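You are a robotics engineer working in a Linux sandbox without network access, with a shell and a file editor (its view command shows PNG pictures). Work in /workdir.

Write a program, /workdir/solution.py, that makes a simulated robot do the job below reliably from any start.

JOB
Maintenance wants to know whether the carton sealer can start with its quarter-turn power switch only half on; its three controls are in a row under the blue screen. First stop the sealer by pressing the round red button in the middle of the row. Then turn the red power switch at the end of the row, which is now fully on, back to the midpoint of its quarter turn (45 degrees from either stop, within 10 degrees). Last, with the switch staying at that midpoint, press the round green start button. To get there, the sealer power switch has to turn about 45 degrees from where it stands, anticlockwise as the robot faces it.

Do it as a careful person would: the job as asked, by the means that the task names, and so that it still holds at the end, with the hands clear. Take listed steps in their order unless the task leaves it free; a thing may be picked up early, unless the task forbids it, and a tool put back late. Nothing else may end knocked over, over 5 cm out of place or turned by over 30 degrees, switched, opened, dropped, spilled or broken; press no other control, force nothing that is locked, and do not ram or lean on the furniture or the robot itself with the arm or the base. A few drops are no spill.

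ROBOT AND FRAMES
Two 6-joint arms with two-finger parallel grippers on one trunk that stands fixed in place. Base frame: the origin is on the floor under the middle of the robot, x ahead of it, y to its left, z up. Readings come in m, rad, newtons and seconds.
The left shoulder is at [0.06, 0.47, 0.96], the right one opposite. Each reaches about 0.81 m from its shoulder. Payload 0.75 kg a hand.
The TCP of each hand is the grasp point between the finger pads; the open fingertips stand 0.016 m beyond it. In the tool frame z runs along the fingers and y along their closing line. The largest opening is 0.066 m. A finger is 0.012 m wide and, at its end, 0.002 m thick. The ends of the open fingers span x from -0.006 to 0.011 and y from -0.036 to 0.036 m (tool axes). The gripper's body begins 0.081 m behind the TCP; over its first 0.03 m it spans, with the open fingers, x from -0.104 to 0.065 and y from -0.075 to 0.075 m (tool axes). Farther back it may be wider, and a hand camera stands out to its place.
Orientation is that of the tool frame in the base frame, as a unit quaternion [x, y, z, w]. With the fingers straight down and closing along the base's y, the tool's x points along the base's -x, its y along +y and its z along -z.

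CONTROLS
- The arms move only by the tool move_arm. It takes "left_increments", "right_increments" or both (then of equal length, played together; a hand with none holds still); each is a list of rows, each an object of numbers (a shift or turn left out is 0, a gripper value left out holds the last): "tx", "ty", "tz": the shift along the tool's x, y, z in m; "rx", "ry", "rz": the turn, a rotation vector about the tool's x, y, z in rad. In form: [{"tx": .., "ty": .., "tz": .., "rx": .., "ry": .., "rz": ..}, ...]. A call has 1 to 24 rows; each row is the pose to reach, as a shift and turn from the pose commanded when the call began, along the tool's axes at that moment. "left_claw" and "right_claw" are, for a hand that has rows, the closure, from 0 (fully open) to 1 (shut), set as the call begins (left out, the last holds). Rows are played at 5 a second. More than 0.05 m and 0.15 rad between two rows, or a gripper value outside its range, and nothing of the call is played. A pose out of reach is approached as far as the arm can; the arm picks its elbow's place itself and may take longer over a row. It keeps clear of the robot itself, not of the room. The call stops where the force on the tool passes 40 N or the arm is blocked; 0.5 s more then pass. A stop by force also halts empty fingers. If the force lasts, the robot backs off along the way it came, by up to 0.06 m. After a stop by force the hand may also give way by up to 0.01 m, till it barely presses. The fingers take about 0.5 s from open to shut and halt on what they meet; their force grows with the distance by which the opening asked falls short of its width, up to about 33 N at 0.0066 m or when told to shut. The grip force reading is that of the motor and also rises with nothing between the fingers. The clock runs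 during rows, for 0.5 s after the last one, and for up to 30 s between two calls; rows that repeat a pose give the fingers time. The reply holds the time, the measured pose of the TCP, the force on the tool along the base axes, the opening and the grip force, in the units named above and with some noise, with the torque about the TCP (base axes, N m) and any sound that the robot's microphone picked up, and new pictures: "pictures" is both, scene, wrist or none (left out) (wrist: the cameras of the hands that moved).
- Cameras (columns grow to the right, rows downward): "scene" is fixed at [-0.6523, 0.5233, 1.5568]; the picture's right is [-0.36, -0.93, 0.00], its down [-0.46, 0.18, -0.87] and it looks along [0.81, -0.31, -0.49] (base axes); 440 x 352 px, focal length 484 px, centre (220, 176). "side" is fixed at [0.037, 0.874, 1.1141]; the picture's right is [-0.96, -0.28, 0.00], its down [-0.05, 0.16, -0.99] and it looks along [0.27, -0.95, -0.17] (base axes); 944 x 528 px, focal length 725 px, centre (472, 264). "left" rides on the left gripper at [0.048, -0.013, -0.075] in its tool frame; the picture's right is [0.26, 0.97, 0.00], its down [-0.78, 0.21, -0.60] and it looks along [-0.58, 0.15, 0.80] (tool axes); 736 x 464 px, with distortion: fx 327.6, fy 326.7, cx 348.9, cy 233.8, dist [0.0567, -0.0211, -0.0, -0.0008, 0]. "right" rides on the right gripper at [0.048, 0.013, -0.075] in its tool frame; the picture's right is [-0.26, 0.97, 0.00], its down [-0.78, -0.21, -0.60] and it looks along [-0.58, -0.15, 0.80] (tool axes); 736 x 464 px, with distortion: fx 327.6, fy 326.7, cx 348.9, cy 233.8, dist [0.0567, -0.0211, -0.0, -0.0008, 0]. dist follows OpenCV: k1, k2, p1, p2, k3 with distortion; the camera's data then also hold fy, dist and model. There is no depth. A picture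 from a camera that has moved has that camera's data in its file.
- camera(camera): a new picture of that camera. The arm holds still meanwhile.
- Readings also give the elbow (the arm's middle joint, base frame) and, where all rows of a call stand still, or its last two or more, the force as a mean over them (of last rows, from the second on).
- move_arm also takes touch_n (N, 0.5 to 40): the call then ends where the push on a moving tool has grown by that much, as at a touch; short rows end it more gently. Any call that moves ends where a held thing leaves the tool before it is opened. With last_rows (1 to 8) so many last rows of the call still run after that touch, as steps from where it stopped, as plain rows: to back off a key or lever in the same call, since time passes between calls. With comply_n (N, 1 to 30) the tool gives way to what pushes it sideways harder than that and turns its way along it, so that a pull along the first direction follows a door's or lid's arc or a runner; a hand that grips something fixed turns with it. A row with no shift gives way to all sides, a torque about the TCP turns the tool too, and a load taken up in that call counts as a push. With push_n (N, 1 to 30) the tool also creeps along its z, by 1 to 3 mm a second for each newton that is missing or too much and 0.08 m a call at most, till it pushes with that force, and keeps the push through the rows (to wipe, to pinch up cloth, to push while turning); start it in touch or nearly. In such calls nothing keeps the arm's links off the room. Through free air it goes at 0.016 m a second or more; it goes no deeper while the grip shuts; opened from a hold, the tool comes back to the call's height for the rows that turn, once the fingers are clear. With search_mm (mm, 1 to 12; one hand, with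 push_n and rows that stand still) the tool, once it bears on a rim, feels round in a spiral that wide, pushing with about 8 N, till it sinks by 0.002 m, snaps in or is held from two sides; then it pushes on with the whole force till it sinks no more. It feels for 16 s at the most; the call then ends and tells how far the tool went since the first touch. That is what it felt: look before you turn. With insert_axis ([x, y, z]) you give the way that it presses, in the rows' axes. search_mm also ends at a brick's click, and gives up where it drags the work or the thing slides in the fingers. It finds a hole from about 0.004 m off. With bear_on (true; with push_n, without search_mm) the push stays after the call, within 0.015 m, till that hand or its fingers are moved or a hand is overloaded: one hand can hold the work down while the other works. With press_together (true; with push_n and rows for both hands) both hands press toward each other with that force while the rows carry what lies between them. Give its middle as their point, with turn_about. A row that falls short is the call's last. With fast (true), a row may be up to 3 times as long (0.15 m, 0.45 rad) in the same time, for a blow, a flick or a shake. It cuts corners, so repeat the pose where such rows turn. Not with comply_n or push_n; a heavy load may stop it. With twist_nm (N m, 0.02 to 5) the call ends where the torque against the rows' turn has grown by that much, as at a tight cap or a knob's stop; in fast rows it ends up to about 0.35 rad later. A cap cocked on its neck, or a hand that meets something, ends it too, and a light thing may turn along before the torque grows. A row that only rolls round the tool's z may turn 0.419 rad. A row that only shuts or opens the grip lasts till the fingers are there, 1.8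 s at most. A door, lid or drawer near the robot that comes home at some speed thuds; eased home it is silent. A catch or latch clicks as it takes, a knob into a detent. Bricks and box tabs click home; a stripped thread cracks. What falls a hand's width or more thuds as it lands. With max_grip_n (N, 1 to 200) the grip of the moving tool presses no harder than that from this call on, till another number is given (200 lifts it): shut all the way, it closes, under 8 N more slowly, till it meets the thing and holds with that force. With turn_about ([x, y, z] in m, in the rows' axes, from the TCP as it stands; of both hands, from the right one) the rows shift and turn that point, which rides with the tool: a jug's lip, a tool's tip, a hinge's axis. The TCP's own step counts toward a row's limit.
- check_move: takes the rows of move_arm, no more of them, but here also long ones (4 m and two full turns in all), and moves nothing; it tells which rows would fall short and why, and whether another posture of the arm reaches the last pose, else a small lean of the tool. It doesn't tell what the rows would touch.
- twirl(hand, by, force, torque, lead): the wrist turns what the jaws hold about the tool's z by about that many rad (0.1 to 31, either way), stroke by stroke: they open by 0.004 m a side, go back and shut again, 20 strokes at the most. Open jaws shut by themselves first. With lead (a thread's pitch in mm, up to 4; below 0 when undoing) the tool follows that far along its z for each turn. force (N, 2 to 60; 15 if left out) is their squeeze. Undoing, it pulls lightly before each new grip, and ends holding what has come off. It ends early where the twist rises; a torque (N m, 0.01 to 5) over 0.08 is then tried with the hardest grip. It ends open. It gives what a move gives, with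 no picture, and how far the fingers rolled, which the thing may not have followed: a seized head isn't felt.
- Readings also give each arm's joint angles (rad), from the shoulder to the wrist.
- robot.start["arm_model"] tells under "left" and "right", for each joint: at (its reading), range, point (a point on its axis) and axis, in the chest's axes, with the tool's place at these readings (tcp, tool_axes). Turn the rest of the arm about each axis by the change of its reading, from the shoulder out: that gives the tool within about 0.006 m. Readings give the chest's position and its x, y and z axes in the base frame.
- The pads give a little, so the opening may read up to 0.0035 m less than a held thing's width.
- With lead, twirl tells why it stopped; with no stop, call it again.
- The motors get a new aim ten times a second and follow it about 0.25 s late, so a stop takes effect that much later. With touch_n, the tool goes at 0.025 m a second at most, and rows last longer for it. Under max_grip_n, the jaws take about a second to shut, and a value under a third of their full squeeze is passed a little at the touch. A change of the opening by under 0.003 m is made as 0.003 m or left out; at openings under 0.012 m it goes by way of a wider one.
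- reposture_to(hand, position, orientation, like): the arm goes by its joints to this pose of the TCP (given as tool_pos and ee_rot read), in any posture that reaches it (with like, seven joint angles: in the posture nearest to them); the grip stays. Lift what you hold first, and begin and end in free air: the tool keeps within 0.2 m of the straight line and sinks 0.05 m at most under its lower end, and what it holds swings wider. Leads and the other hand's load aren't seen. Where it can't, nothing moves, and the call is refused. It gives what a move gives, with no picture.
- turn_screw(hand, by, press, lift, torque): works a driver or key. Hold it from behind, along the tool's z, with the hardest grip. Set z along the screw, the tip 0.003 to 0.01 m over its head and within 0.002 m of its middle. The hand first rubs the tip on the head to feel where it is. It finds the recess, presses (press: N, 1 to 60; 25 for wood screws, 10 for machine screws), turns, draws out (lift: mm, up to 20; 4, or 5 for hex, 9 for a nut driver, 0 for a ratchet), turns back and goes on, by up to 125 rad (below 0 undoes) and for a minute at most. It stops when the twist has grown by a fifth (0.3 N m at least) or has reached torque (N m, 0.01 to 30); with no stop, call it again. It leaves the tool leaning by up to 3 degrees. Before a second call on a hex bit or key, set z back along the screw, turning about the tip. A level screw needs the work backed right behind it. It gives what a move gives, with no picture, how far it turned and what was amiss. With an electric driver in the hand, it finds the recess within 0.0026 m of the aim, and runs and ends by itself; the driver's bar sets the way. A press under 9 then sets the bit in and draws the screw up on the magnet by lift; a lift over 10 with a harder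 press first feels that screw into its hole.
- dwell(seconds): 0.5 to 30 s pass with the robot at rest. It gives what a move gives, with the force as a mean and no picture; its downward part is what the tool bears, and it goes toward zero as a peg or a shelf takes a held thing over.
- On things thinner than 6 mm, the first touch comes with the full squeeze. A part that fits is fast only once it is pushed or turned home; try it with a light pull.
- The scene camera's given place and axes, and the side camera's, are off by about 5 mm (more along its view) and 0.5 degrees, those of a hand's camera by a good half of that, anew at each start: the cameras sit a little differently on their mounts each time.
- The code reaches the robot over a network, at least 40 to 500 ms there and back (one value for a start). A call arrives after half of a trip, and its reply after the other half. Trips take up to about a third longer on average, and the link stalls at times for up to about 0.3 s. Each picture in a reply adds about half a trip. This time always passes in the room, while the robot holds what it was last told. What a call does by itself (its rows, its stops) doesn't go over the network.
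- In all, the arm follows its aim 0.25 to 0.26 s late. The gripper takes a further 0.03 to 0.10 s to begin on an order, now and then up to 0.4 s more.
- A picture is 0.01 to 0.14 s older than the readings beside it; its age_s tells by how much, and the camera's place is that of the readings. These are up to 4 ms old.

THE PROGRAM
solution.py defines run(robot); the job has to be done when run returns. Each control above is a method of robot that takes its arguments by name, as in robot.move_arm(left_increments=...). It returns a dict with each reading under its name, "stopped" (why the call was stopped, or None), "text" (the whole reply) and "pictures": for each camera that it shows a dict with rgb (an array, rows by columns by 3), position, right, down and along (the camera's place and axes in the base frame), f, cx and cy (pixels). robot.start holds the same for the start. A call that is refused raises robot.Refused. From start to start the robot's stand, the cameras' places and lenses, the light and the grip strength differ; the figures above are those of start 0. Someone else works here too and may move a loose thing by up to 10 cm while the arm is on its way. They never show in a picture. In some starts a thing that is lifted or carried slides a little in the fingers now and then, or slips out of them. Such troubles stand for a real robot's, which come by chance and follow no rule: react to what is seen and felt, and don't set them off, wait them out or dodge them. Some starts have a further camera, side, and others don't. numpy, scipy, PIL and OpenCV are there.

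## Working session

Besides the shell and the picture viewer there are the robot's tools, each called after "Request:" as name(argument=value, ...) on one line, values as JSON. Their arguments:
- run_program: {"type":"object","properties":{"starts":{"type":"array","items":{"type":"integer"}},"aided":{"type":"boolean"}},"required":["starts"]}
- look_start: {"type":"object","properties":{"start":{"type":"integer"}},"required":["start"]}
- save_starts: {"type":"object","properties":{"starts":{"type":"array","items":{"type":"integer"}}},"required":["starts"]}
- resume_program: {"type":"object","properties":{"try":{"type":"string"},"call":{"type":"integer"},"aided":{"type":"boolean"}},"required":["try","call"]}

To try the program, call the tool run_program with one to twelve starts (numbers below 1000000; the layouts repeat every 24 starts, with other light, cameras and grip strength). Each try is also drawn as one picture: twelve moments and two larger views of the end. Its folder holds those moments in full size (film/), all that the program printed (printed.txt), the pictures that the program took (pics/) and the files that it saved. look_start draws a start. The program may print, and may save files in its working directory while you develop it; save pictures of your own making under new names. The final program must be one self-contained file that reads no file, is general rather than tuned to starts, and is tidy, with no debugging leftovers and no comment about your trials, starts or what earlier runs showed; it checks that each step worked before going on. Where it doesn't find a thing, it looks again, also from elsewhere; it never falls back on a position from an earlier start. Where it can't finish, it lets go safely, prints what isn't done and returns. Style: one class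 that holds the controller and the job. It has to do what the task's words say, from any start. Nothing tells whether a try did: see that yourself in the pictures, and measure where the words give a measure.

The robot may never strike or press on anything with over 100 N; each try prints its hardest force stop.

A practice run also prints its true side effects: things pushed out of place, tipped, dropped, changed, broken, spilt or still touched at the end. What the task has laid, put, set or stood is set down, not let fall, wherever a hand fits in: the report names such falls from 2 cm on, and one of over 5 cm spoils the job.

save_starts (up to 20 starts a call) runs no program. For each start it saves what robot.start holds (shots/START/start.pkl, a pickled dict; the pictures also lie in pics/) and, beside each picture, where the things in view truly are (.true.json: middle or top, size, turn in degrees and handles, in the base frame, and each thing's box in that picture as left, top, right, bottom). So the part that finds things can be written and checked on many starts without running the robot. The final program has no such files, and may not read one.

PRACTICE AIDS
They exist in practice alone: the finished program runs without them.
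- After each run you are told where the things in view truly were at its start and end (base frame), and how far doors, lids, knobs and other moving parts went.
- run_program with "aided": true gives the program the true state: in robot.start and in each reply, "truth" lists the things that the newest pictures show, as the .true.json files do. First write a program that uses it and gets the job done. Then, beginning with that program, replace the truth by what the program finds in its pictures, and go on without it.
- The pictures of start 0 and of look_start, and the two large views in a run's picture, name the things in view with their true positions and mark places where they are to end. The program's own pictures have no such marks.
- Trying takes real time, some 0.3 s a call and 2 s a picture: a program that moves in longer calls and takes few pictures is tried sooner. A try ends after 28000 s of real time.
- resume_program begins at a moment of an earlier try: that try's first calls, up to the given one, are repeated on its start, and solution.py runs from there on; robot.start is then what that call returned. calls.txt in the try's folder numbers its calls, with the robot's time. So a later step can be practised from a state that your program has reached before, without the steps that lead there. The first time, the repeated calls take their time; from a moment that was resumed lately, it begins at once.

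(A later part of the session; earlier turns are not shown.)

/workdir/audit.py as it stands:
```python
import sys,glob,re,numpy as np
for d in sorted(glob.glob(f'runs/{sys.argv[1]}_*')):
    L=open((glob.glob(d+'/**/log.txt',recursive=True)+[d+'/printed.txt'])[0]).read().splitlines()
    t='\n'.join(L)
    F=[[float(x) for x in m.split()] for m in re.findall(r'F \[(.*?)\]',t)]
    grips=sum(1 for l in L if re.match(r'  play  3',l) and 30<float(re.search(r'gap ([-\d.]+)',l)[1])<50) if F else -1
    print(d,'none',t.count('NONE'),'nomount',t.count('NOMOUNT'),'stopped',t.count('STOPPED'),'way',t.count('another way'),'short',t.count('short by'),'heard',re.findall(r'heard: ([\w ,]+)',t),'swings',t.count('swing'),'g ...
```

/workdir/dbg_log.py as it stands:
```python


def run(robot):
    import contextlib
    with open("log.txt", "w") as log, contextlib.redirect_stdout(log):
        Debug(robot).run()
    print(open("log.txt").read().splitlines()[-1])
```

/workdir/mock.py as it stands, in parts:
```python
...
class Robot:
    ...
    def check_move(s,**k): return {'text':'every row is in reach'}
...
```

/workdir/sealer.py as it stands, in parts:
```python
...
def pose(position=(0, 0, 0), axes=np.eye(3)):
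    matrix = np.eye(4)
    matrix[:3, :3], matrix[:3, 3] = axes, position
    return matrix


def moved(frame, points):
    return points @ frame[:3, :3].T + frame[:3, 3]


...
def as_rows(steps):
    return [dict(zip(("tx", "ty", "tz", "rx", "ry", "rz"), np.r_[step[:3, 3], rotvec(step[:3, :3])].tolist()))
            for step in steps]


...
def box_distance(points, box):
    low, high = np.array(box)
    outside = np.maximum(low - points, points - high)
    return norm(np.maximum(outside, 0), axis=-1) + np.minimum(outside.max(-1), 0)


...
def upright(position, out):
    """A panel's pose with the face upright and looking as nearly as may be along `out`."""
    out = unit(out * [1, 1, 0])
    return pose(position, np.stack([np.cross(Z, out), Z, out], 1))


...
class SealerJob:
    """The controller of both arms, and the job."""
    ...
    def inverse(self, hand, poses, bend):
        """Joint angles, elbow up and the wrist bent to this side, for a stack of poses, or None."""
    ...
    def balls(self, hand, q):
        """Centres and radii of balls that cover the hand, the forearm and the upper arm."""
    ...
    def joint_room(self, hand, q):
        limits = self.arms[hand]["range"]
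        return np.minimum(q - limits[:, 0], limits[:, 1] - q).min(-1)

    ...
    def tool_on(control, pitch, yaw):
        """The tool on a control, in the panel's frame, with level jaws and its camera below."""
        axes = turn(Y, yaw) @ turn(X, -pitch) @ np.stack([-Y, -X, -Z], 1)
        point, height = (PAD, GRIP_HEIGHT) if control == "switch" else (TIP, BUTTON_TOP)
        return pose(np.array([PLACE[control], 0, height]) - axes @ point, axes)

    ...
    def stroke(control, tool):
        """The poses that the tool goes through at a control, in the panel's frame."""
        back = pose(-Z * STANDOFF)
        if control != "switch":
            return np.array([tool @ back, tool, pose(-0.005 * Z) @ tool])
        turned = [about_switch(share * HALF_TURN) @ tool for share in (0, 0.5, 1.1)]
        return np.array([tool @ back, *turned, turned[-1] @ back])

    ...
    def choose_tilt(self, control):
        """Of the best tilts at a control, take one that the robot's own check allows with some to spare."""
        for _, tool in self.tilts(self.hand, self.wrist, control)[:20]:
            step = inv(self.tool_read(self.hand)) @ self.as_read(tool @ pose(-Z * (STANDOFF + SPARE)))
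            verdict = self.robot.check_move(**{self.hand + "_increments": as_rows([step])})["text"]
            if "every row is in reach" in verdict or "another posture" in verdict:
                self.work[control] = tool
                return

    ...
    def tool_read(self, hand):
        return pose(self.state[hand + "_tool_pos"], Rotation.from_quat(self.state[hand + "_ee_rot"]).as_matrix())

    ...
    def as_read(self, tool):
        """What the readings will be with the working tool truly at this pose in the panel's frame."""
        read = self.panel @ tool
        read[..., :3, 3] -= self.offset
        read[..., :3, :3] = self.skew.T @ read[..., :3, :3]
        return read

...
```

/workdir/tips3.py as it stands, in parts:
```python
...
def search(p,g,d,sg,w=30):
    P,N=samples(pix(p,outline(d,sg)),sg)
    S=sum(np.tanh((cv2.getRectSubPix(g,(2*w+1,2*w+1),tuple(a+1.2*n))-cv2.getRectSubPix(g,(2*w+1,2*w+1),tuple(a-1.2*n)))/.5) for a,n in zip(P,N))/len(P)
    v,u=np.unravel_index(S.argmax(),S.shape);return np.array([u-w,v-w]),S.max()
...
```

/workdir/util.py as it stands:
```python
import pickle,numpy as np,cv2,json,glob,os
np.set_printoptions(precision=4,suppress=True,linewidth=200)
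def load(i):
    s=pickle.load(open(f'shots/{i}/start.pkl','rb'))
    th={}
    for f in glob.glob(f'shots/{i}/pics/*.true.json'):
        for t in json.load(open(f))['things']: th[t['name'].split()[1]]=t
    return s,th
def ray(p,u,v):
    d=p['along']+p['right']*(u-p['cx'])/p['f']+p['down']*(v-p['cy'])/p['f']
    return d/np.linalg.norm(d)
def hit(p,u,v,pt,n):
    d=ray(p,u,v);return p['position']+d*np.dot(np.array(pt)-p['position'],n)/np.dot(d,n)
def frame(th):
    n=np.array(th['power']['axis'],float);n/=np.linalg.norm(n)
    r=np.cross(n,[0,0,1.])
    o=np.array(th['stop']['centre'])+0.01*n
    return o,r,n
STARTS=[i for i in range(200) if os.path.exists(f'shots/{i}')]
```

```bash
cd /workdir; python3 audit.py 016; ls runs/016_start39; grep -v -E "^ move_to|  play" runs/016_start39/log.txt | cut -c1-180
```

```text
runs/016_start13 none 0 nomount 0 stopped 0 way 0 short 0 heard ['click', 'click'] swings 5 grips 1 looks 20 Fmax 26.0 ['45.2', '45.5'] Done: sealer stopped, power sw
runs/016_start14 none 0 nomount 0 stopped 0 way 0 short 0 heard ['click', 'click'] swings 5 grips 1 looks 21 Fmax 30.0 ['44.5', '44.6'] Done: sealer stopped, power sw
runs/016_start16 none 0 nomount 0 stopped 0 way 0 short 0 heard ['click', 'click'] swings 5 grips 1 looks 22 Fmax 38.0 ['46.4', '46.5'] Done: sealer stopped, power sw
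runs/016_start17 none 0 nomount 0 stopped 0 way 0 short 0 heard ['click', 'click'] swings 5 grips 1 looks 20 Fmax 22.0 ['44.8', '44.9'] Done: sealer stopped, power sw
runs/016_start20 none 0 nomount 0 stopped 0 way 0 short 0 heard ['click', 'click'] swings 5 grips 1 looks 21 Fmax 26.0 ['44.6', '45.1'] Done: sealer stopped, power sw
runs/016_start21 none 0 nomount 0 stopped 0 way 0 short 0 heard ['click', 'click'] swings 4 grips 1 looks 20 Fmax 38.0 ['45.4', '45.5'] Done: sealer stopped, power sw
runs/016_start28 none 0 nomount 0 stopped 0 way 0 short 0 heard ['click', 'click'] swings 4 grips 1 looks 22 Fmax 21.0 ['44.0', '44.0'] Done: sealer stopped, power sw
runs/016_start39 none 0 nomount 0 stopped 0 way 0 short 8 heard ['click', 'click'] swings 6 grips 1 looks 29 Fmax 23.0 ['44.8', '45.2'] Done: sealer stopped, power sw
runs/016_start55 none 0 nomount 0 stopped 0 way 0 short 0 heard ['click', 'click'] swings 5 grips 1 looks 20 Fmax 22.0 ['44.6', '44.7'] Done: sealer stopped, power sw
runs/016_start62 none 0 nomount 0 stopped 0 way 0 short 0 heard ['click', 'click'] swings 5 grips 1 looks 21 Fmax 25.0 ['44.2', '44.2'] Done: sealer stopped, power sw
runs/016_start7 none 0 nomount 0 stopped 0 way 0 short 0 heard ['click', 'click'] swings 4 grips 1 looks 20 Fmax 19.0 ['44.8', '45.2'] Done: sealer stopped, power sw
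runs/016_start9 none 0 nomount 0 stopped 0 way 0 short 0 heard ['click', 'click'] swings 5 grips 1 looks 20 Fmax 23.0 ['44.1', '44.2'] Done: sealer stopped, power sw
calls.txt
film
film.png
log.txt
pics
printed.txt
solution.py
swing right [ 69.6  11.9  32.    0.  116.2  62. ]
   reached [ 0.2  1.6  0.5  0.1 -0.1 -0.2] t=4.7
panel [320.9 313.3 884. ] [-100.     1.2    0. ] left -1 [(20, 25), (25, 0), (30, 0)]
swing left [ 96.5 -11.6 160.2 108.3 -71.7 -33. ]
   reached [-0.1 -0.4 -0.2 -0.1  0.5  0.3] t=15.0
   look  ok t=15.0 tip [15.6 29.6 78.3] p26.3 y-4.5 r2.3 off [  6.3 -11.9  -2. ] skew [-1.3  0.9 -3.3] ang 0.4 0.94 1.00 1.00 0.27 1.00 
   look  ok t=17.3 tip [-1.1 22.  65.6] p25.5 y0.5 r-0.7 off [  7.3 -11.8  -2.3] skew [-1.3  1.3 -3.2] ang 0.4 1.00 1.00 1.00 0.34 0.00 
   lookN ok t=19.4 tip [-2.5 -1.5 33.1] p25.3 y1.0 r-1.4 off [  6.7 -11.9  -4. ] skew [-1.   1.6 -3.2] ang 0.4 0.75 1.00 0.49 0.30 0.00 
The stop button clicked.
swing left [ 90.9   7.7 139.8 106.2 -72.4 -35.2]
   reached [ 0.3 -0.1  0.5  0.5  0.4  0.2] t=42.5
   look  ok t=42.5 tip [104.4  17.5  63.5] p24.4 y0.2 r0.3 off [  5.8 -12.4  -3.2] skew [-1.3  0.5 -3. ] ang 0.1 0.64 1.00 1.00 0.59 1.00 
   look  ok t=44.3 tip [106.7  18.   59.7] p24.4 y0.2 r-0.1 off [  5.6 -12.4  -2.9] skew [-1.3  0.5 -3. ] ang -0.0 0.56 1.00 1.00 0.58 1.00 
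   look  ok t=44.3 tip [106.6  17.9  59.6] p24.3 y0.2 r-0.1 off [  5.6 -12.4  -3. ] skew [-1.3  0.4 -3. ] ang 0.1 0.59 1.00 1.00 0.60 1.00 
   lookN ok t=47.0 tip [107.6   8.6  37.8] p24.6 y0.1 r0.2 off [  5.7 -12.7  -3.1] skew [-1.2  0.5 -2.9] ang 0.1 0.00 1.00 1.00 0.49 1.00 
   lookN ok t=49.0 tip [107.    2.5  22.9] p24.7 y0.2 r0.2 off [  5.3 -12.9  -3.3] skew [-1.3  0.7 -2.9] ang 0.0 0.00 0.90 1.00 0.38 1.00 
   lookN ok t=50.9 tip [107.   -4.2  11.2] p24.7 y0.4 r-0.2 off [  4.9 -12.9  -3.4] skew [-1.   0.8 -3. ] ang -0.0 0.00 0.74 1.00 0.11 1.00 
   lookN ok t=52.8 tip [106.3  -4.3  10.6] p24.5 y0.7 r-0.4 off [  5.  -12.9  -3.5] skew [-1.   0.6 -3. ] ang 0.1 0.00 0.86 1.00 0.10 1.00 
   lookN ok t=55.1 tip [107.8  -4.3   9.8] p23.6 y-6.4 r14.8 off [  4.8 -12.6  -4.4] skew [-0.6  0.7 -3.1] ang 15.2 0.00 0.30 1.00 0.09 1.00 
   lookN ok t=57.4 tip [109.2  -4.2  10.2] p21.1 y-12.8 r30.5 off [  3.8 -12.2  -5.3] skew [-0.5  1.  -3.2] ang 30.3 0.00 0.48 1.00 0.04 1.00 
   lookN ok t=59.7 tip [110.5  -3.6  10.7] p16.7 y-17.3 r44.7 off [  2.7 -12.1  -6.3] skew [-0.5  0.5 -2.8] ang 45.2 0.00 0.15 1.00 0.04 1.00 
   look  ok t=68.0 tip [92.4 13.2 61.6] p17.5 y-18.6 r45.7 off [  2.2 -10.4  -5.1] skew [-0.6  2.  -3.9] ang 45.0 0.00 0.97 1.00 0.40 1.00 
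The switch stands 44.8 degrees back from fully on.
swing left [ 84.1  -0.2 160.4 116.7 -80.3 -18.2]
   reached [ 0.3 -0.2 -0.3 -0.3  0.1  0.4] t=72.7
   look  ok t=72.7 tip [-74.1  22.1  53.8] p20.6 y25.2 r2.2 off [ 10.8 -13.2  -2.6] skew [-1.6  1.9 -2.6] ang 45.0 1.00 0.61 0.00 0.21 0.00 
   look  ok t=74.4 tip [-82.   17.7  63.4] p21.0 y26.5 r1.7 off [ 10.8 -13.2  -2.6] skew [-1.5  2.2 -1.9] ang 45.0 1.00 0.54 0.00 0.23 0.00 
   lookN ok t=75.8 tip [-88.9  14.   56.5] p21.3 y26.4 r1.9 off [ 10.1 -12.9  -2.5] skew [-1.7  2.6 -2. ] ang 45.0 1.00 0.45 0.00 0.21 0.00 
   lookN ok t=77.1 tip [-89.2  14.   56.2] p21.3 y26.4 r1.7 off [ 10.2 -12.9  -2.4] skew [-1.6  2.7 -2. ] ang 45.0 1.00 0.47 0.00 0.21 0.00 
   lookN ok t=78.4 tip [-89.4  13.7  56.3] p21.2 y26.4 r1.8 off [ 10.3 -12.9  -2.6] skew [-1.6  2.6 -2. ] ang 45.0 1.00 0.42 0.00 0.22 0.00 
   lookN ok t=79.7 tip [-89.6  13.8  56.6] p21.3 y26.5 r1.7 off [ 10.  -13.   -2.5] skew [-1.7  2.7 -2. ] ang 45.0 1.00 0.42 0.00 0.22 0.00 
   lookN ok t=81.0 tip [-90.   13.9  56.2] p21.3 y26.6 r1.6 off [ 10.3 -13.1  -2.4] skew [-1.7  2.7 -1.9] ang 45.0 1.00 0.40 0.00 0.21 0.00 
   lookN ok t=82.3 tip [-90.1  13.6  56.5] p21.3 y26.5 r1.8 off [  9.9 -13.1  -2.6] skew [-1.7  2.6 -2. ] ang 45.0 1.00 0.41 0.00 0.20 0.00 
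   lookN ok t=83.6 tip [-90.2  13.6  56.5] p21.3 y26.7 r1.5 off [ 10.  -13.2  -2.6] skew [-1.7  2.7 -1.9] ang 45.0 1.00 0.41 0.00 0.23 0.00 
swing left [ 85.2  -7.2 162.  118.4 -78.9 -24.2]
   reached [ 0.3  1.2 -0.2  0.3 -0.2  0.3] t=93.0
   look  ok t=93.0 tip [-81.6  22.9  61.2] p23.9 y24.9 r-0.5 off [ 10.9 -12.7  -1.9] skew [-1.5  1.9 -2.4] ang 45.0 1.00 0.61 0.00 0.25 0.00 
   look  ok t=94.7 tip [-82.8  22.7  60.3] p23.9 y24.9 r-0.6 off [ 10.8 -12.8  -2.2] skew [-1.5  1.9 -2.5] ang 45.0 1.00 0.59 0.00 0.25 0.00 
   lookN ok t=96.8 tip [-105.    -0.7   32.7] p24.1 y24.5 r-0.5 off [ 10.9 -12.   -3.6] skew [-1.5  1.8 -2.7] ang 45.0 1.00 0.00 0.00 0.32 0.00 
The start button clicked.
swing left [ 89.7   3.8 139.3 109.6 -69.3 -41.6]
   reached [ 0.2 -0.1  0.6  0.8 -0.1  0.2] t=117.6
   look  ok t=117.6 tip [102.6  22.4  66.1] p29.1 y0.4 r-0.4 off [  5.5 -12.3  -1.9] skew [-1.4  0.4 -3. ] ang 45.1 0.77 1.00 1.00 0.59 1.00 
   look  ok t=119.4 tip [106.1  20.9  56.6] p28.6 y0.7 r-1.2 off [  5.6 -12.3  -2.1] skew [-1.4  0.2 -3. ] ang 45.1 0.60 1.00 1.00 0.56 1.00 
   look  ok t=121.5 tip [106.5  40.7  93.2] p29.0 y0.6 r-0.4 off [  5.6 -11.9  -2.8] skew [-1.6 -0.5 -3. ] ang 45.3 0.92 1.00 1.00 0.56 1.00 
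The switch stands 45.2 degrees back from fully on.
Done: sealer stopped, power switch half on, START pressed.
```

```bash
cd /workdir; grep -n "short by" runs/016_start39/log.txt | cut -c1-520 | head -4;  grep -n -B4 -m1 "short by" runs/016_start39/log.txt | cut -c1-220; grep -n "F \[" runs/016_start16/log.txt runs/016_start21/log.txt | python3 -c "
import sys,re,numpy as np
for l in sys.stdin:
    f=np.array(re.search(r'F \[(.*?)\]',l)[1].split(),float)
    if np.linalg.norm(f)>30: print(l.strip()[:200])"
```

```text
78:  play  6 [ 5.4  5.  41.9] [-0.3  0.2 -0.1] -> tip [-88.7  14.1  55.7] p20.9 y26.5 r1.9 F [3.5 8.2 3. ] gap 65.8  ["left hand out of reach, approached as far as the arm can: row 3 (row 3: the arm would meet the robot's body; short by 0.003 m and 0.0 rad)"]
81:  play  6 [ 5.4  6.3 33.3] [-0.6 -0.4  1. ] -> tip [-89.2  13.9  56.3] p21.3 y26.3 r1.9 F [4.2 8.5 2.1] gap 65.8  ["left hand out of reach, approached as far as the arm can: row 2 (row 2: the arm would meet the robot's body; short by 0.005 m and 0.017 rad)"]
84:  play  6 [ 5.5  6.2 32.9] [-0.6 -0.4  1. ] -> tip [-89.4  13.9  56.4] p21.3 y26.4 r1.7 F [3.3 8.  2.2] gap 65.8  ["left hand out of reach, approached as far as the arm can: row 2 (row 2: the arm would meet the robot's body; short by 0.005 m and 0.017 rad)"]
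87:  play  6 [ 5.2  6.  32.9] [-0.6 -0.4  1. ] -> tip [-89.7  13.7  56.3] p21.2 y26.5 r1.7 F [2.8 8.1 3.1] gap 65.8  ["left hand out of reach, approached as far as the arm can: row 2 (row 2: the arm would meet the robot's body; short by 0.005 m and 0.017 rad)"]
74- move_to [-81.1  18.7  62.9] lead [-0.3 -1.8 -0.6 -0.3 -0.  -0.4] [ 0.1  0.3  0.4  0.3 -0.   0.2]
75-  play  4 [ 4.6  9.7 -4.2] [ 0.4 -0.  -0.5] -> tip [-81.8  17.7  63.3] p20.7 y25.8 r1.9 F [ 3.7  7.  -2.7] gap 65.8  
76-   look  ok t=74.4 tip [-82.   17.7  63.4] p21.0 y26.5 r1.7 off [ 10.8 -13.2  -2.6] skew [-1.5  2.2 -1.9] ang 45.0 1.00 0.54 0.00 0.23 0.00 
77- move_to [-103.2   -0.2   32.3] lead [-0.3 -1.8 -0.6 -0.3 -0.1 -0.4] [ 0.3  0.   0.6 -0.1 -0.   0.3]
78:  play  6 [ 5.4  5.  41.9] [-0.3  0.2 -0.1] -> tip [-88.7  14.1  55.7] p20.9 y26.5 r1.9 F [3.5 8.2 3. ] gap 65.8  ["left hand out of reach, approached as far as the arm can: row 3 (row 3: the arm would meet the robot'
runs/016_start16/log.txt:28:  play  2 [-0.5 -0.1  1.4] [ 0. -0. -0.] -> tip [-0.2 -1.  12.4] p21.0 y0.4 r-0.7 F [-2.4  8.6 37.1] gap 0.0
runs/016_start16/log.txt:94:  play  2 [-0.4 -0.1  1.4] [-0. -0. -0.] -> tip [-101.9   -0.    12.7] p15.6 y0.6 r-0.6 F [ 1.5  7.4 31.6] gap 0.0
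runs/016_start21/log.txt:21:  play  2 [-0.5 -0.   1.4] [ 0. -0.  0.] -> tip [-0.8 -4.1 11.1] p20.9 y-0.2 r-0.4 F [-3.8  8.4 36.7] gap 0.0
runs/016_start21/log.txt:89:  play  2 [-0.5  0.1  1.4] [-0. -0. -0.] -> tip [-101.2   -1.7   10.8] p20.5 y-5.8 r-0.2 F [ 2.5  7.2 32.5] gap 0.0
```

```bash
cd /workdir; grep -n "" runs/016_start39/calls.txt | awk '$2>=68 && $2<=76' ; cat > probe_tail.py <<'E'


def run(robot):
    import pickle
    s = pickle.load(open("/workdir/shots/39/start.pkl", "rb")) if False else None
    print(sorted(robot.start.keys()))
E
python3 - <<'E'
from util import load,frame
import sealer as S,numpy as np,mock
s,th=load(39);o,r,n=frame(th);j=S.SealerJob(mock.Robot(s));j.hand='left';j.wrist=-1;j.panel=S.upright(o,-n)
print(repr(j.arms['left']))
for pitch in range(10,46,5):
    row=''
    for yaw in range(10,46,5):
        t=j.tool_on('start',np.radians(pitch),np.radians(yaw));q=j.inverse('left',j.as_read(j.stroke('start',t)),-1)
        c,radii=j.balls('left',q);cnt=len(S.HAND_BALLS);sh=j.arms['left']['shoulder']
        loc=S.moved(np.linalg.inv(j.panel),c);tp=(np.minimum(S.box_distance(loc,S.HOUSING),S.box_distance(loc,S.CONTROL_ROW))-radii)[:,len(S.FINGER_BALLS):].min()
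        own=[(sh,.045),(sh-.085*S.Z,.068),(c[:,-2:-1],radii[-2]),(c[:,-1:],radii[-1])]
        ts=np.min([np.linalg.norm(c[:,:cnt]-ce,axis=2)-radii[:cnt]-sz for ce,sz in own])
        row+='p%3d s%3d e%3d j%3d | '%(tp*1000,ts*1000,np.degrees(q[:,2].max()),np.degrees(j.joint_room('left',q).min()))
    print(pitch,row)
E
```

```text
57:57 68.0 s move_arm
58:58 68.1 s camera
59:59 68.4 s check_move
60:60 70.5 s reposture_to
61:61 71.6 s reposture_to
62:62 72.7 s reposture_to
63:63 72.7 s camera
64:64 74.4 s move_arm
65:65 74.4 s camera
66:66 75.8 s move_arm
67:67 75.9 s camera
{'shoulder': array([0.06, 0.47, 0.96]), 'sense': array([-1.,  1.,  1., -1.,  1., -1.]), 'upper': array([ 0.06, -0.  ,  0.3 ]), 'fore': np.float64(0.2999376935298396), 'hand': np.float64(0.1997174504143291), 'range': array([[-3.054,  3.054],
       [-1.815,  1.222],
       [ 0.035,  3.107],
       [-3.054,  3.054],
       [-1.833,  2.199],
       [-3.054,  3.054]])}
10 p 39 s  3 e172 j  5 | p 32 s  5 e168 j  9 | p 25 s 10 e165 j 12 | p 17 s 17 e161 j 16 | p  9 s 26 e158 j 19 | p  0 s 37 e154 j 19 | p -8 s 49 e151 j 17 | p-17 s 62 e147 j 15 | 
15 p 37 s 11 e172 j  5 | p 31 s 13 e169 j  8 | p 24 s 17 e165 j 12 | p 16 s 24 e162 j 15 | p  8 s 32 e158 j 19 | p  0 s 42 e155 j 21 | p -8 s 53 e151 j 19 | p-15 s 65 e148 j 18 | 
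20 p 36 s 15 e172 j  5 | p 30 s 22 e169 j  8 | p 23 s 26 e166 j 11 | p 16 s 31 e162 j 15 | p  8 s 39 e159 j 18 | p  1 s 48 e155 j 22 | p -4 s 58 e152 j 22 | p -9 s 69 e148 j 20 | 
25 p 35 s 20 e171 j  6 | p 29 s 31 e168 j  9 | p 23 s 34 e165 j 12 | p 17 s 40 e162 j 15 | p 10 s 47 e159 j 18 | p  4 s 55 e155 j 22 | p  0 s 64 e152 j 24 | p -7 s 73 e149 j 22 | 
30 p 33 s 28 e170 j  7 | p 29 s 36 e167 j 10 | p 24 s 38 e164 j 13 | p 18 s 43 e161 j 16 | p 13 s 50 e158 j 19 | p  6 s 59 e155 j 22 | p -1 s 68 e152 j 25 | p-10 s 76 e149 j 25 | 
35 p 21 s 39 e168 j  9 | p 20 s 43 e166 j 11 | p 18 s 45 e163 j 14 | p 16 s 49 e160 j 17 | p 10 s 54 e157 j 20 | p  2 s 62 e154 j 23 | p -5 s 70 e151 j 26 | p-13 s 80 e148 j 27 | 
40 p  7 s 53 e166 j 11 | p  7 s 52 e163 j 14 | p  6 s 53 e161 j 16 | p  4 s 56 e159 j 18 | p  3 s 60 e156 j 21 | p -1 s 66 e153 j 24 | p -9 s 74 e151 j 26 | p-17 s 82 e148 j 29 | 
45 p -5 s 63 e163 j 14 | p -6 s 62 e161 j 16 | p -6 s 62 e159 j 18 | p -7 s 64 e157 j 20 | p -8 s 67 e155 j 22 | p -9 s 72 e152 j 25 | p-13 s 78 e150 j 27 | p-21 s 86 e147 j 30 | 
```

```bash
cd /workdir; cat > probe_tail.py <<'E'


def run(robot):
    import pickle
    rng = np.random.default_rng(1)
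    j = SealerJob.__new__(SealerJob)
    j.robot, j.state, j.hand, j.wrist = robot, robot.start, "left", -1
    j.offset, j.skew = np.zeros(3), np.eye(3)
    j.arms = {"left": {'shoulder': np.array([0.06, 0.47, 0.96]), 'sense': np.array([-1., 1., 1., -1., 1., -1.]), 'upper': np.array([0.06, 0., 0.3]), 'fore': 0.29994, 'hand': 0.19972}}
    j.panel = upright(np.array([0.319, 0.315, 0.885]), np.array([-1., 0, 0]))
    out = []
    for _ in range(250):
        c = "start" if rng.random() < 0.8 else "stop"
        pitch, yaw = rng.uniform(12, 35), rng.uniform(12, 32) if c == "start" else rng.uniform(-10, 10)
        t = pose(rng.uniform(-0.015, 0.015, 3)) @ j.tool_on(c, np.radians(pitch), np.radians(yaw)) @ pose(-Z * rng.uniform(-0.005, 0.075))
        read = j.as_read(t)
        text = robot.check_move(left_increments=as_rows([inv(j.tool_read("left")) @ read]))["text"]
        out.append((c, pitch, yaw, read, text))
    pickle.dump(out, open("probe3.pkl", "wb"))
E
cat sealer.py probe_tail.py > solution.py
```

```text
(no output)
```

Request:
resume_program(try="016_start39", call=62)

```text
start 39: the program ran to its end; ended at 92 s after 250 calls; force stops 0; side effects: none; picture: runs/017_start39/film.png
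truly, at the start (base frame, m): sealer stop button middle [0.309, 0.315, 0.885], slid to -0.0 (shut 0.0, open 0.004); sealer power switch middle [0.305, 0.208, 0.885], turned to 90.0 degrees (shut 0.0, open 90.0); sealer start button middle [0.309, 0.418, 0.885], slid to -0.0 (shut 0.0, open 0.004)
truly, at the end (base frame, m): sealer stop button middle [0.309, 0.315, 0.885], slid to -0.0 (shut 0.0, open 0.004); sealer power switch middle [0.305, 0.208, 0.885], turned to 45.0 degrees (shut 0.0, open 90.0); sealer start button middle [0.309, 0.418, 0.885], slid to -0.0 (shut 0.0, open 0.004)
truly, parts that move: sealer stop button slides from 0 (shut) to 4 (open) mm: -0 at the start, -0 to 4 on the way, -0 at the end; sealer power switch turns from 0 (shut) to 90 (open) degrees: 90 at the start, 45 to 90 on the way, 45 at the end; sealer start button slides from 0 (shut) to 4 (open) mm: -0 at the start, -0 to -0 on the way, -0 at the end
```

```bash
cd /workdir; cat sealer.py dbg_tail.py dbg_log.py > solution.py; cp runs/017_start39/probe3.pkl .; cat > t_self.py <<'E'
from util import load,frame
import sealer as S,numpy as np,mock,pickle,collections,re
s,th=load(39);j=S.SealerJob(mock.Robot(s));j.hand='left';j.wrist=-1
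D=pickle.load(open('probe3.pkl','rb'))
print(collections.Counter(re.sub(r'[\d.]+','#',d[4]) for d in D))
rows=[]
for c,pitch,yaw,read,text in D:
    q=j.inverse('left',read[None],-1);cs,radii=j.balls('left',q);cnt=len(S.HAND_BALLS);sh=j.arms['left']['shoulder']
    own=[(sh,.045),(sh-.085*S.Z,.068),(cs[:,-2:-1],radii[-2]),(cs[:,-1:],radii[-1])]
    ts=np.array([(np.linalg.norm(cs[:,:cnt]-ce,axis=2)-radii[:cnt]-sz)[0] for ce,sz in own])
    k=np.unravel_index(ts.argmin(),ts.shape)
    rows.append((ts.min()*1000,'every row is in reach' in text,'another' in text,k,np.degrees(q[0,2]),pitch,yaw,c))
rows.sort()
for r in rows:
    if 15<r[0]<42: print('%.1f'%r[0],'ok' if r[1] else 'alt' if r[2] else 'NO ',tuple(map(int,r[3])),'e%.0f p%.0f y%.0f'%r[4:7],r[7],end='  |  ')
print([('%.0f'%r[0]) for r in rows if not r[1] and r[0]>=42])
E
python3 t_self.py
```

```text
Counter({'every row is in reach': 215, "left hand would fall short: row # (row #: the arm would meet the robot's body; short by # m and # rad; no clear posture reaches the last pose from here; it does with the tool turned by [-#, #, -#] rad about the base axes)": 17, "left hand would fall short: row # (row #: the arm would meet the robot's body; short by # m and # rad; no clear posture reaches the last pose from here; it does with the tool turned by [-#, #, #] rad about the base axes)": 12, "left hand would fall short: row # (row #: the arm would meet the robot's body; short by # m and # rad; another posture of the arm reaches the last pose)": 3, "left hand would fall short: row # (row #: the arm would meet the robot's body; short by # m and # rad; no clear posture reaches the last pose from here; it does with the tool turned by [#, #, #] rad about the base axes)": 2, "left hand would fall short: row # (row #: the arm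 would meet the robot's body; short by # m and # rad; no clear posture reaches the last pose from here; it does with the tool turned by [-#, -#, -#] rad about the base axes)": 1})
15.2 NO  (0, 11) e170 p20 y16 start  |  16.8 NO  (0, 11) e168 p27 y14 start  |  17.1 ok (0, 17) e173 p17 y14 start  |  17.5 NO  (0, 11) e164 p31 y18 start  |  17.8 NO  (1, 11) e165 p18 y19 start  |  19.7 NO  (0, 11) e168 p20 y15 start  |  20.3 ok (0, 17) e172 p21 y12 start  |  20.4 ok (1, 11) e164 p17 y19 start  |  20.5 NO  (1, 16) e172 p18 y14 start  |  20.8 ok (1, 11) e159 p15 y21 start  |  21.2 NO  (1, 11) e157 p12 y31 start  |  21.4 ok (1, 11) e162 p17 y26 start  |  21.9 ok (0, 17) e172 p16 y-10 stop  |  22.0 ok (1, 11) e162 p18 y26 start  |  22.2 NO  (1, 11) e164 p17 y17 start  |  22.3 alt (0, 11) e162 p31 y17 start  |  23.0 NO  (0, 16) e171 p21 y15 start  |  23.0 ok (1, 16) e172 p13 y15 start  |  23.4 alt (0, 11) e163 p32 y16 start  |  24.1 NO  (1, 11) e164 p13 y24 start  |  24.6 ok (0, 17) e172 p30 y12 start  |  24.8 NO  (0, 11) e168 p29 y15 start  |  25.1 NO  (1, 11) e169 p18 y14 start  |  25.3 NO  (0, 11) e166 p25 y15 start  |  25.6 NO  (0, 11) e167 p19 y13 start  |  26.1 ok (1, 17) e169 p13 y18 start  |  26.2 NO  (1, 11) e161 p12 y22 start  |  26.3 NO  (0, 11) e166 p29 y13 start  |  26.4 NO  (0, 11) e169 p24 y15 start  |  26.8 ok (1, 11) e160 p21 y27 start  |  27.1 ok (1, 11) e163 p21 y24 start  |  27.5 NO  (0, 11) e170 p23 y15 start  |  27.6 NO  (0, 11) e169 p27 y12 start  |  27.9 alt (1, 11) e169 p22 y15 start  |  27.9 ok (0, 17) e171 p23 y16 start  |  28.6 NO  (0, 11) e164 p28 y18 start  |  29.5 ok (0, 17) e171 p22 y12 start  |  29.5 ok (1, 11) e164 p18 y18 start  |  29.6 ok (0, 11) e157 p31 y25 start  |  29.8 ok (1, 11) e163 p19 y27 start  |  29.9 NO  (0, 11) e166 p26 y16 start  |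  30.1 NO  (1, 17) e167 p13 y-8 stop  |  30.6 ok (0, 17) e170 p24 y17 start  |  30.6 ok (1, 17) e170 p13 y14 start  |  31.3 ok (1, 11) e159 p18 y24 start  |  33.4 ok (1, 11) e162 p19 y28 start  |  34.0 ok (1, 11) e165 p25 y22 start  |  34.0 ok (1, 11) e163 p25 y27 start  |  34.2 ok (1, 11) e164 p17 y20 start  |  34.2 ok (0, 17) e170 p21 y14 start  |  34.3 ok (0, 17) e170 p22 y14 start  |  34.4 NO  (0, 11) e168 p25 y13 start  |  34.7 ok (0, 17) e170 p22 y17 start  |  34.9 ok (1, 11) e168 p14 y14 start  |  35.0 ok (0, 16) e169 p30 y13 start  |  35.6 ok (0, 11) e165 p24 y15 start  |  36.1 ok (1, 11) e155 p16 y29 start  |  36.2 NO  (1, 11) e159 p17 y32 start  |  36.7 ok (0, 11) e164 p29 y15 start  |  36.7 ok (0, 11) e159 p29 y25 start  |  36.7 ok (1, 11) e166 p16 y21 start  |  36.8 ok (0, 11) e160 p25 y31 start  |  37.0 ok (0, 17) e169 p29 y16 start  |  37.4 ok (0, 17) e169 p19 y14 start  |  37.5 ok (1, 11) e161 p25 y31 start  |  37.5 ok (0, 11) e159 p34 y25 start  |  37.9 ok (1, 11) e168 p27 y16 start  |  38.2 ok (1, 11) e157 p21 y29 start  |  38.4 ok (1, 11) e166 p20 y21 start  |  39.0 NO  (1, 11) e160 p13 y1 stop  |  39.0 ok (1, 11) e168 p21 y21 start  |  39.6 ok (1, 17) e168 p17 y13 start  |  40.2 ok (1, 11) e166 p23 y19 start  |  40.3 ok (0, 11) e156 p29 y29 start  |  40.4 ok (0, 11) e165 p33 y17 start  |  40.4 ok (1, 11) e162 p23 y21 start  |  40.7 ok (0, 11) e163 p34 y22 start  |  40.7 ok (1, 17) e168 p16 y19 start  |  40.8 ok (1, 11) e160 p21 y26 start  |  40.9 ok (0, 17) e168 p28 y15 start  |  41.0 ok (0, 16) e168 p26 y17 start  |  41.0 ok (0, 17) e168 p24 y15 start  |  41.1 ok (0, 11) e166 p32 y13 start  |  41.2 ok (1, 11) e162 p23 y22 start  |  41.4 ok (0, 11) e161 p34 y17 start  |  41.6 ok (0, 11) e167 p29 y13 start  |  []
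```

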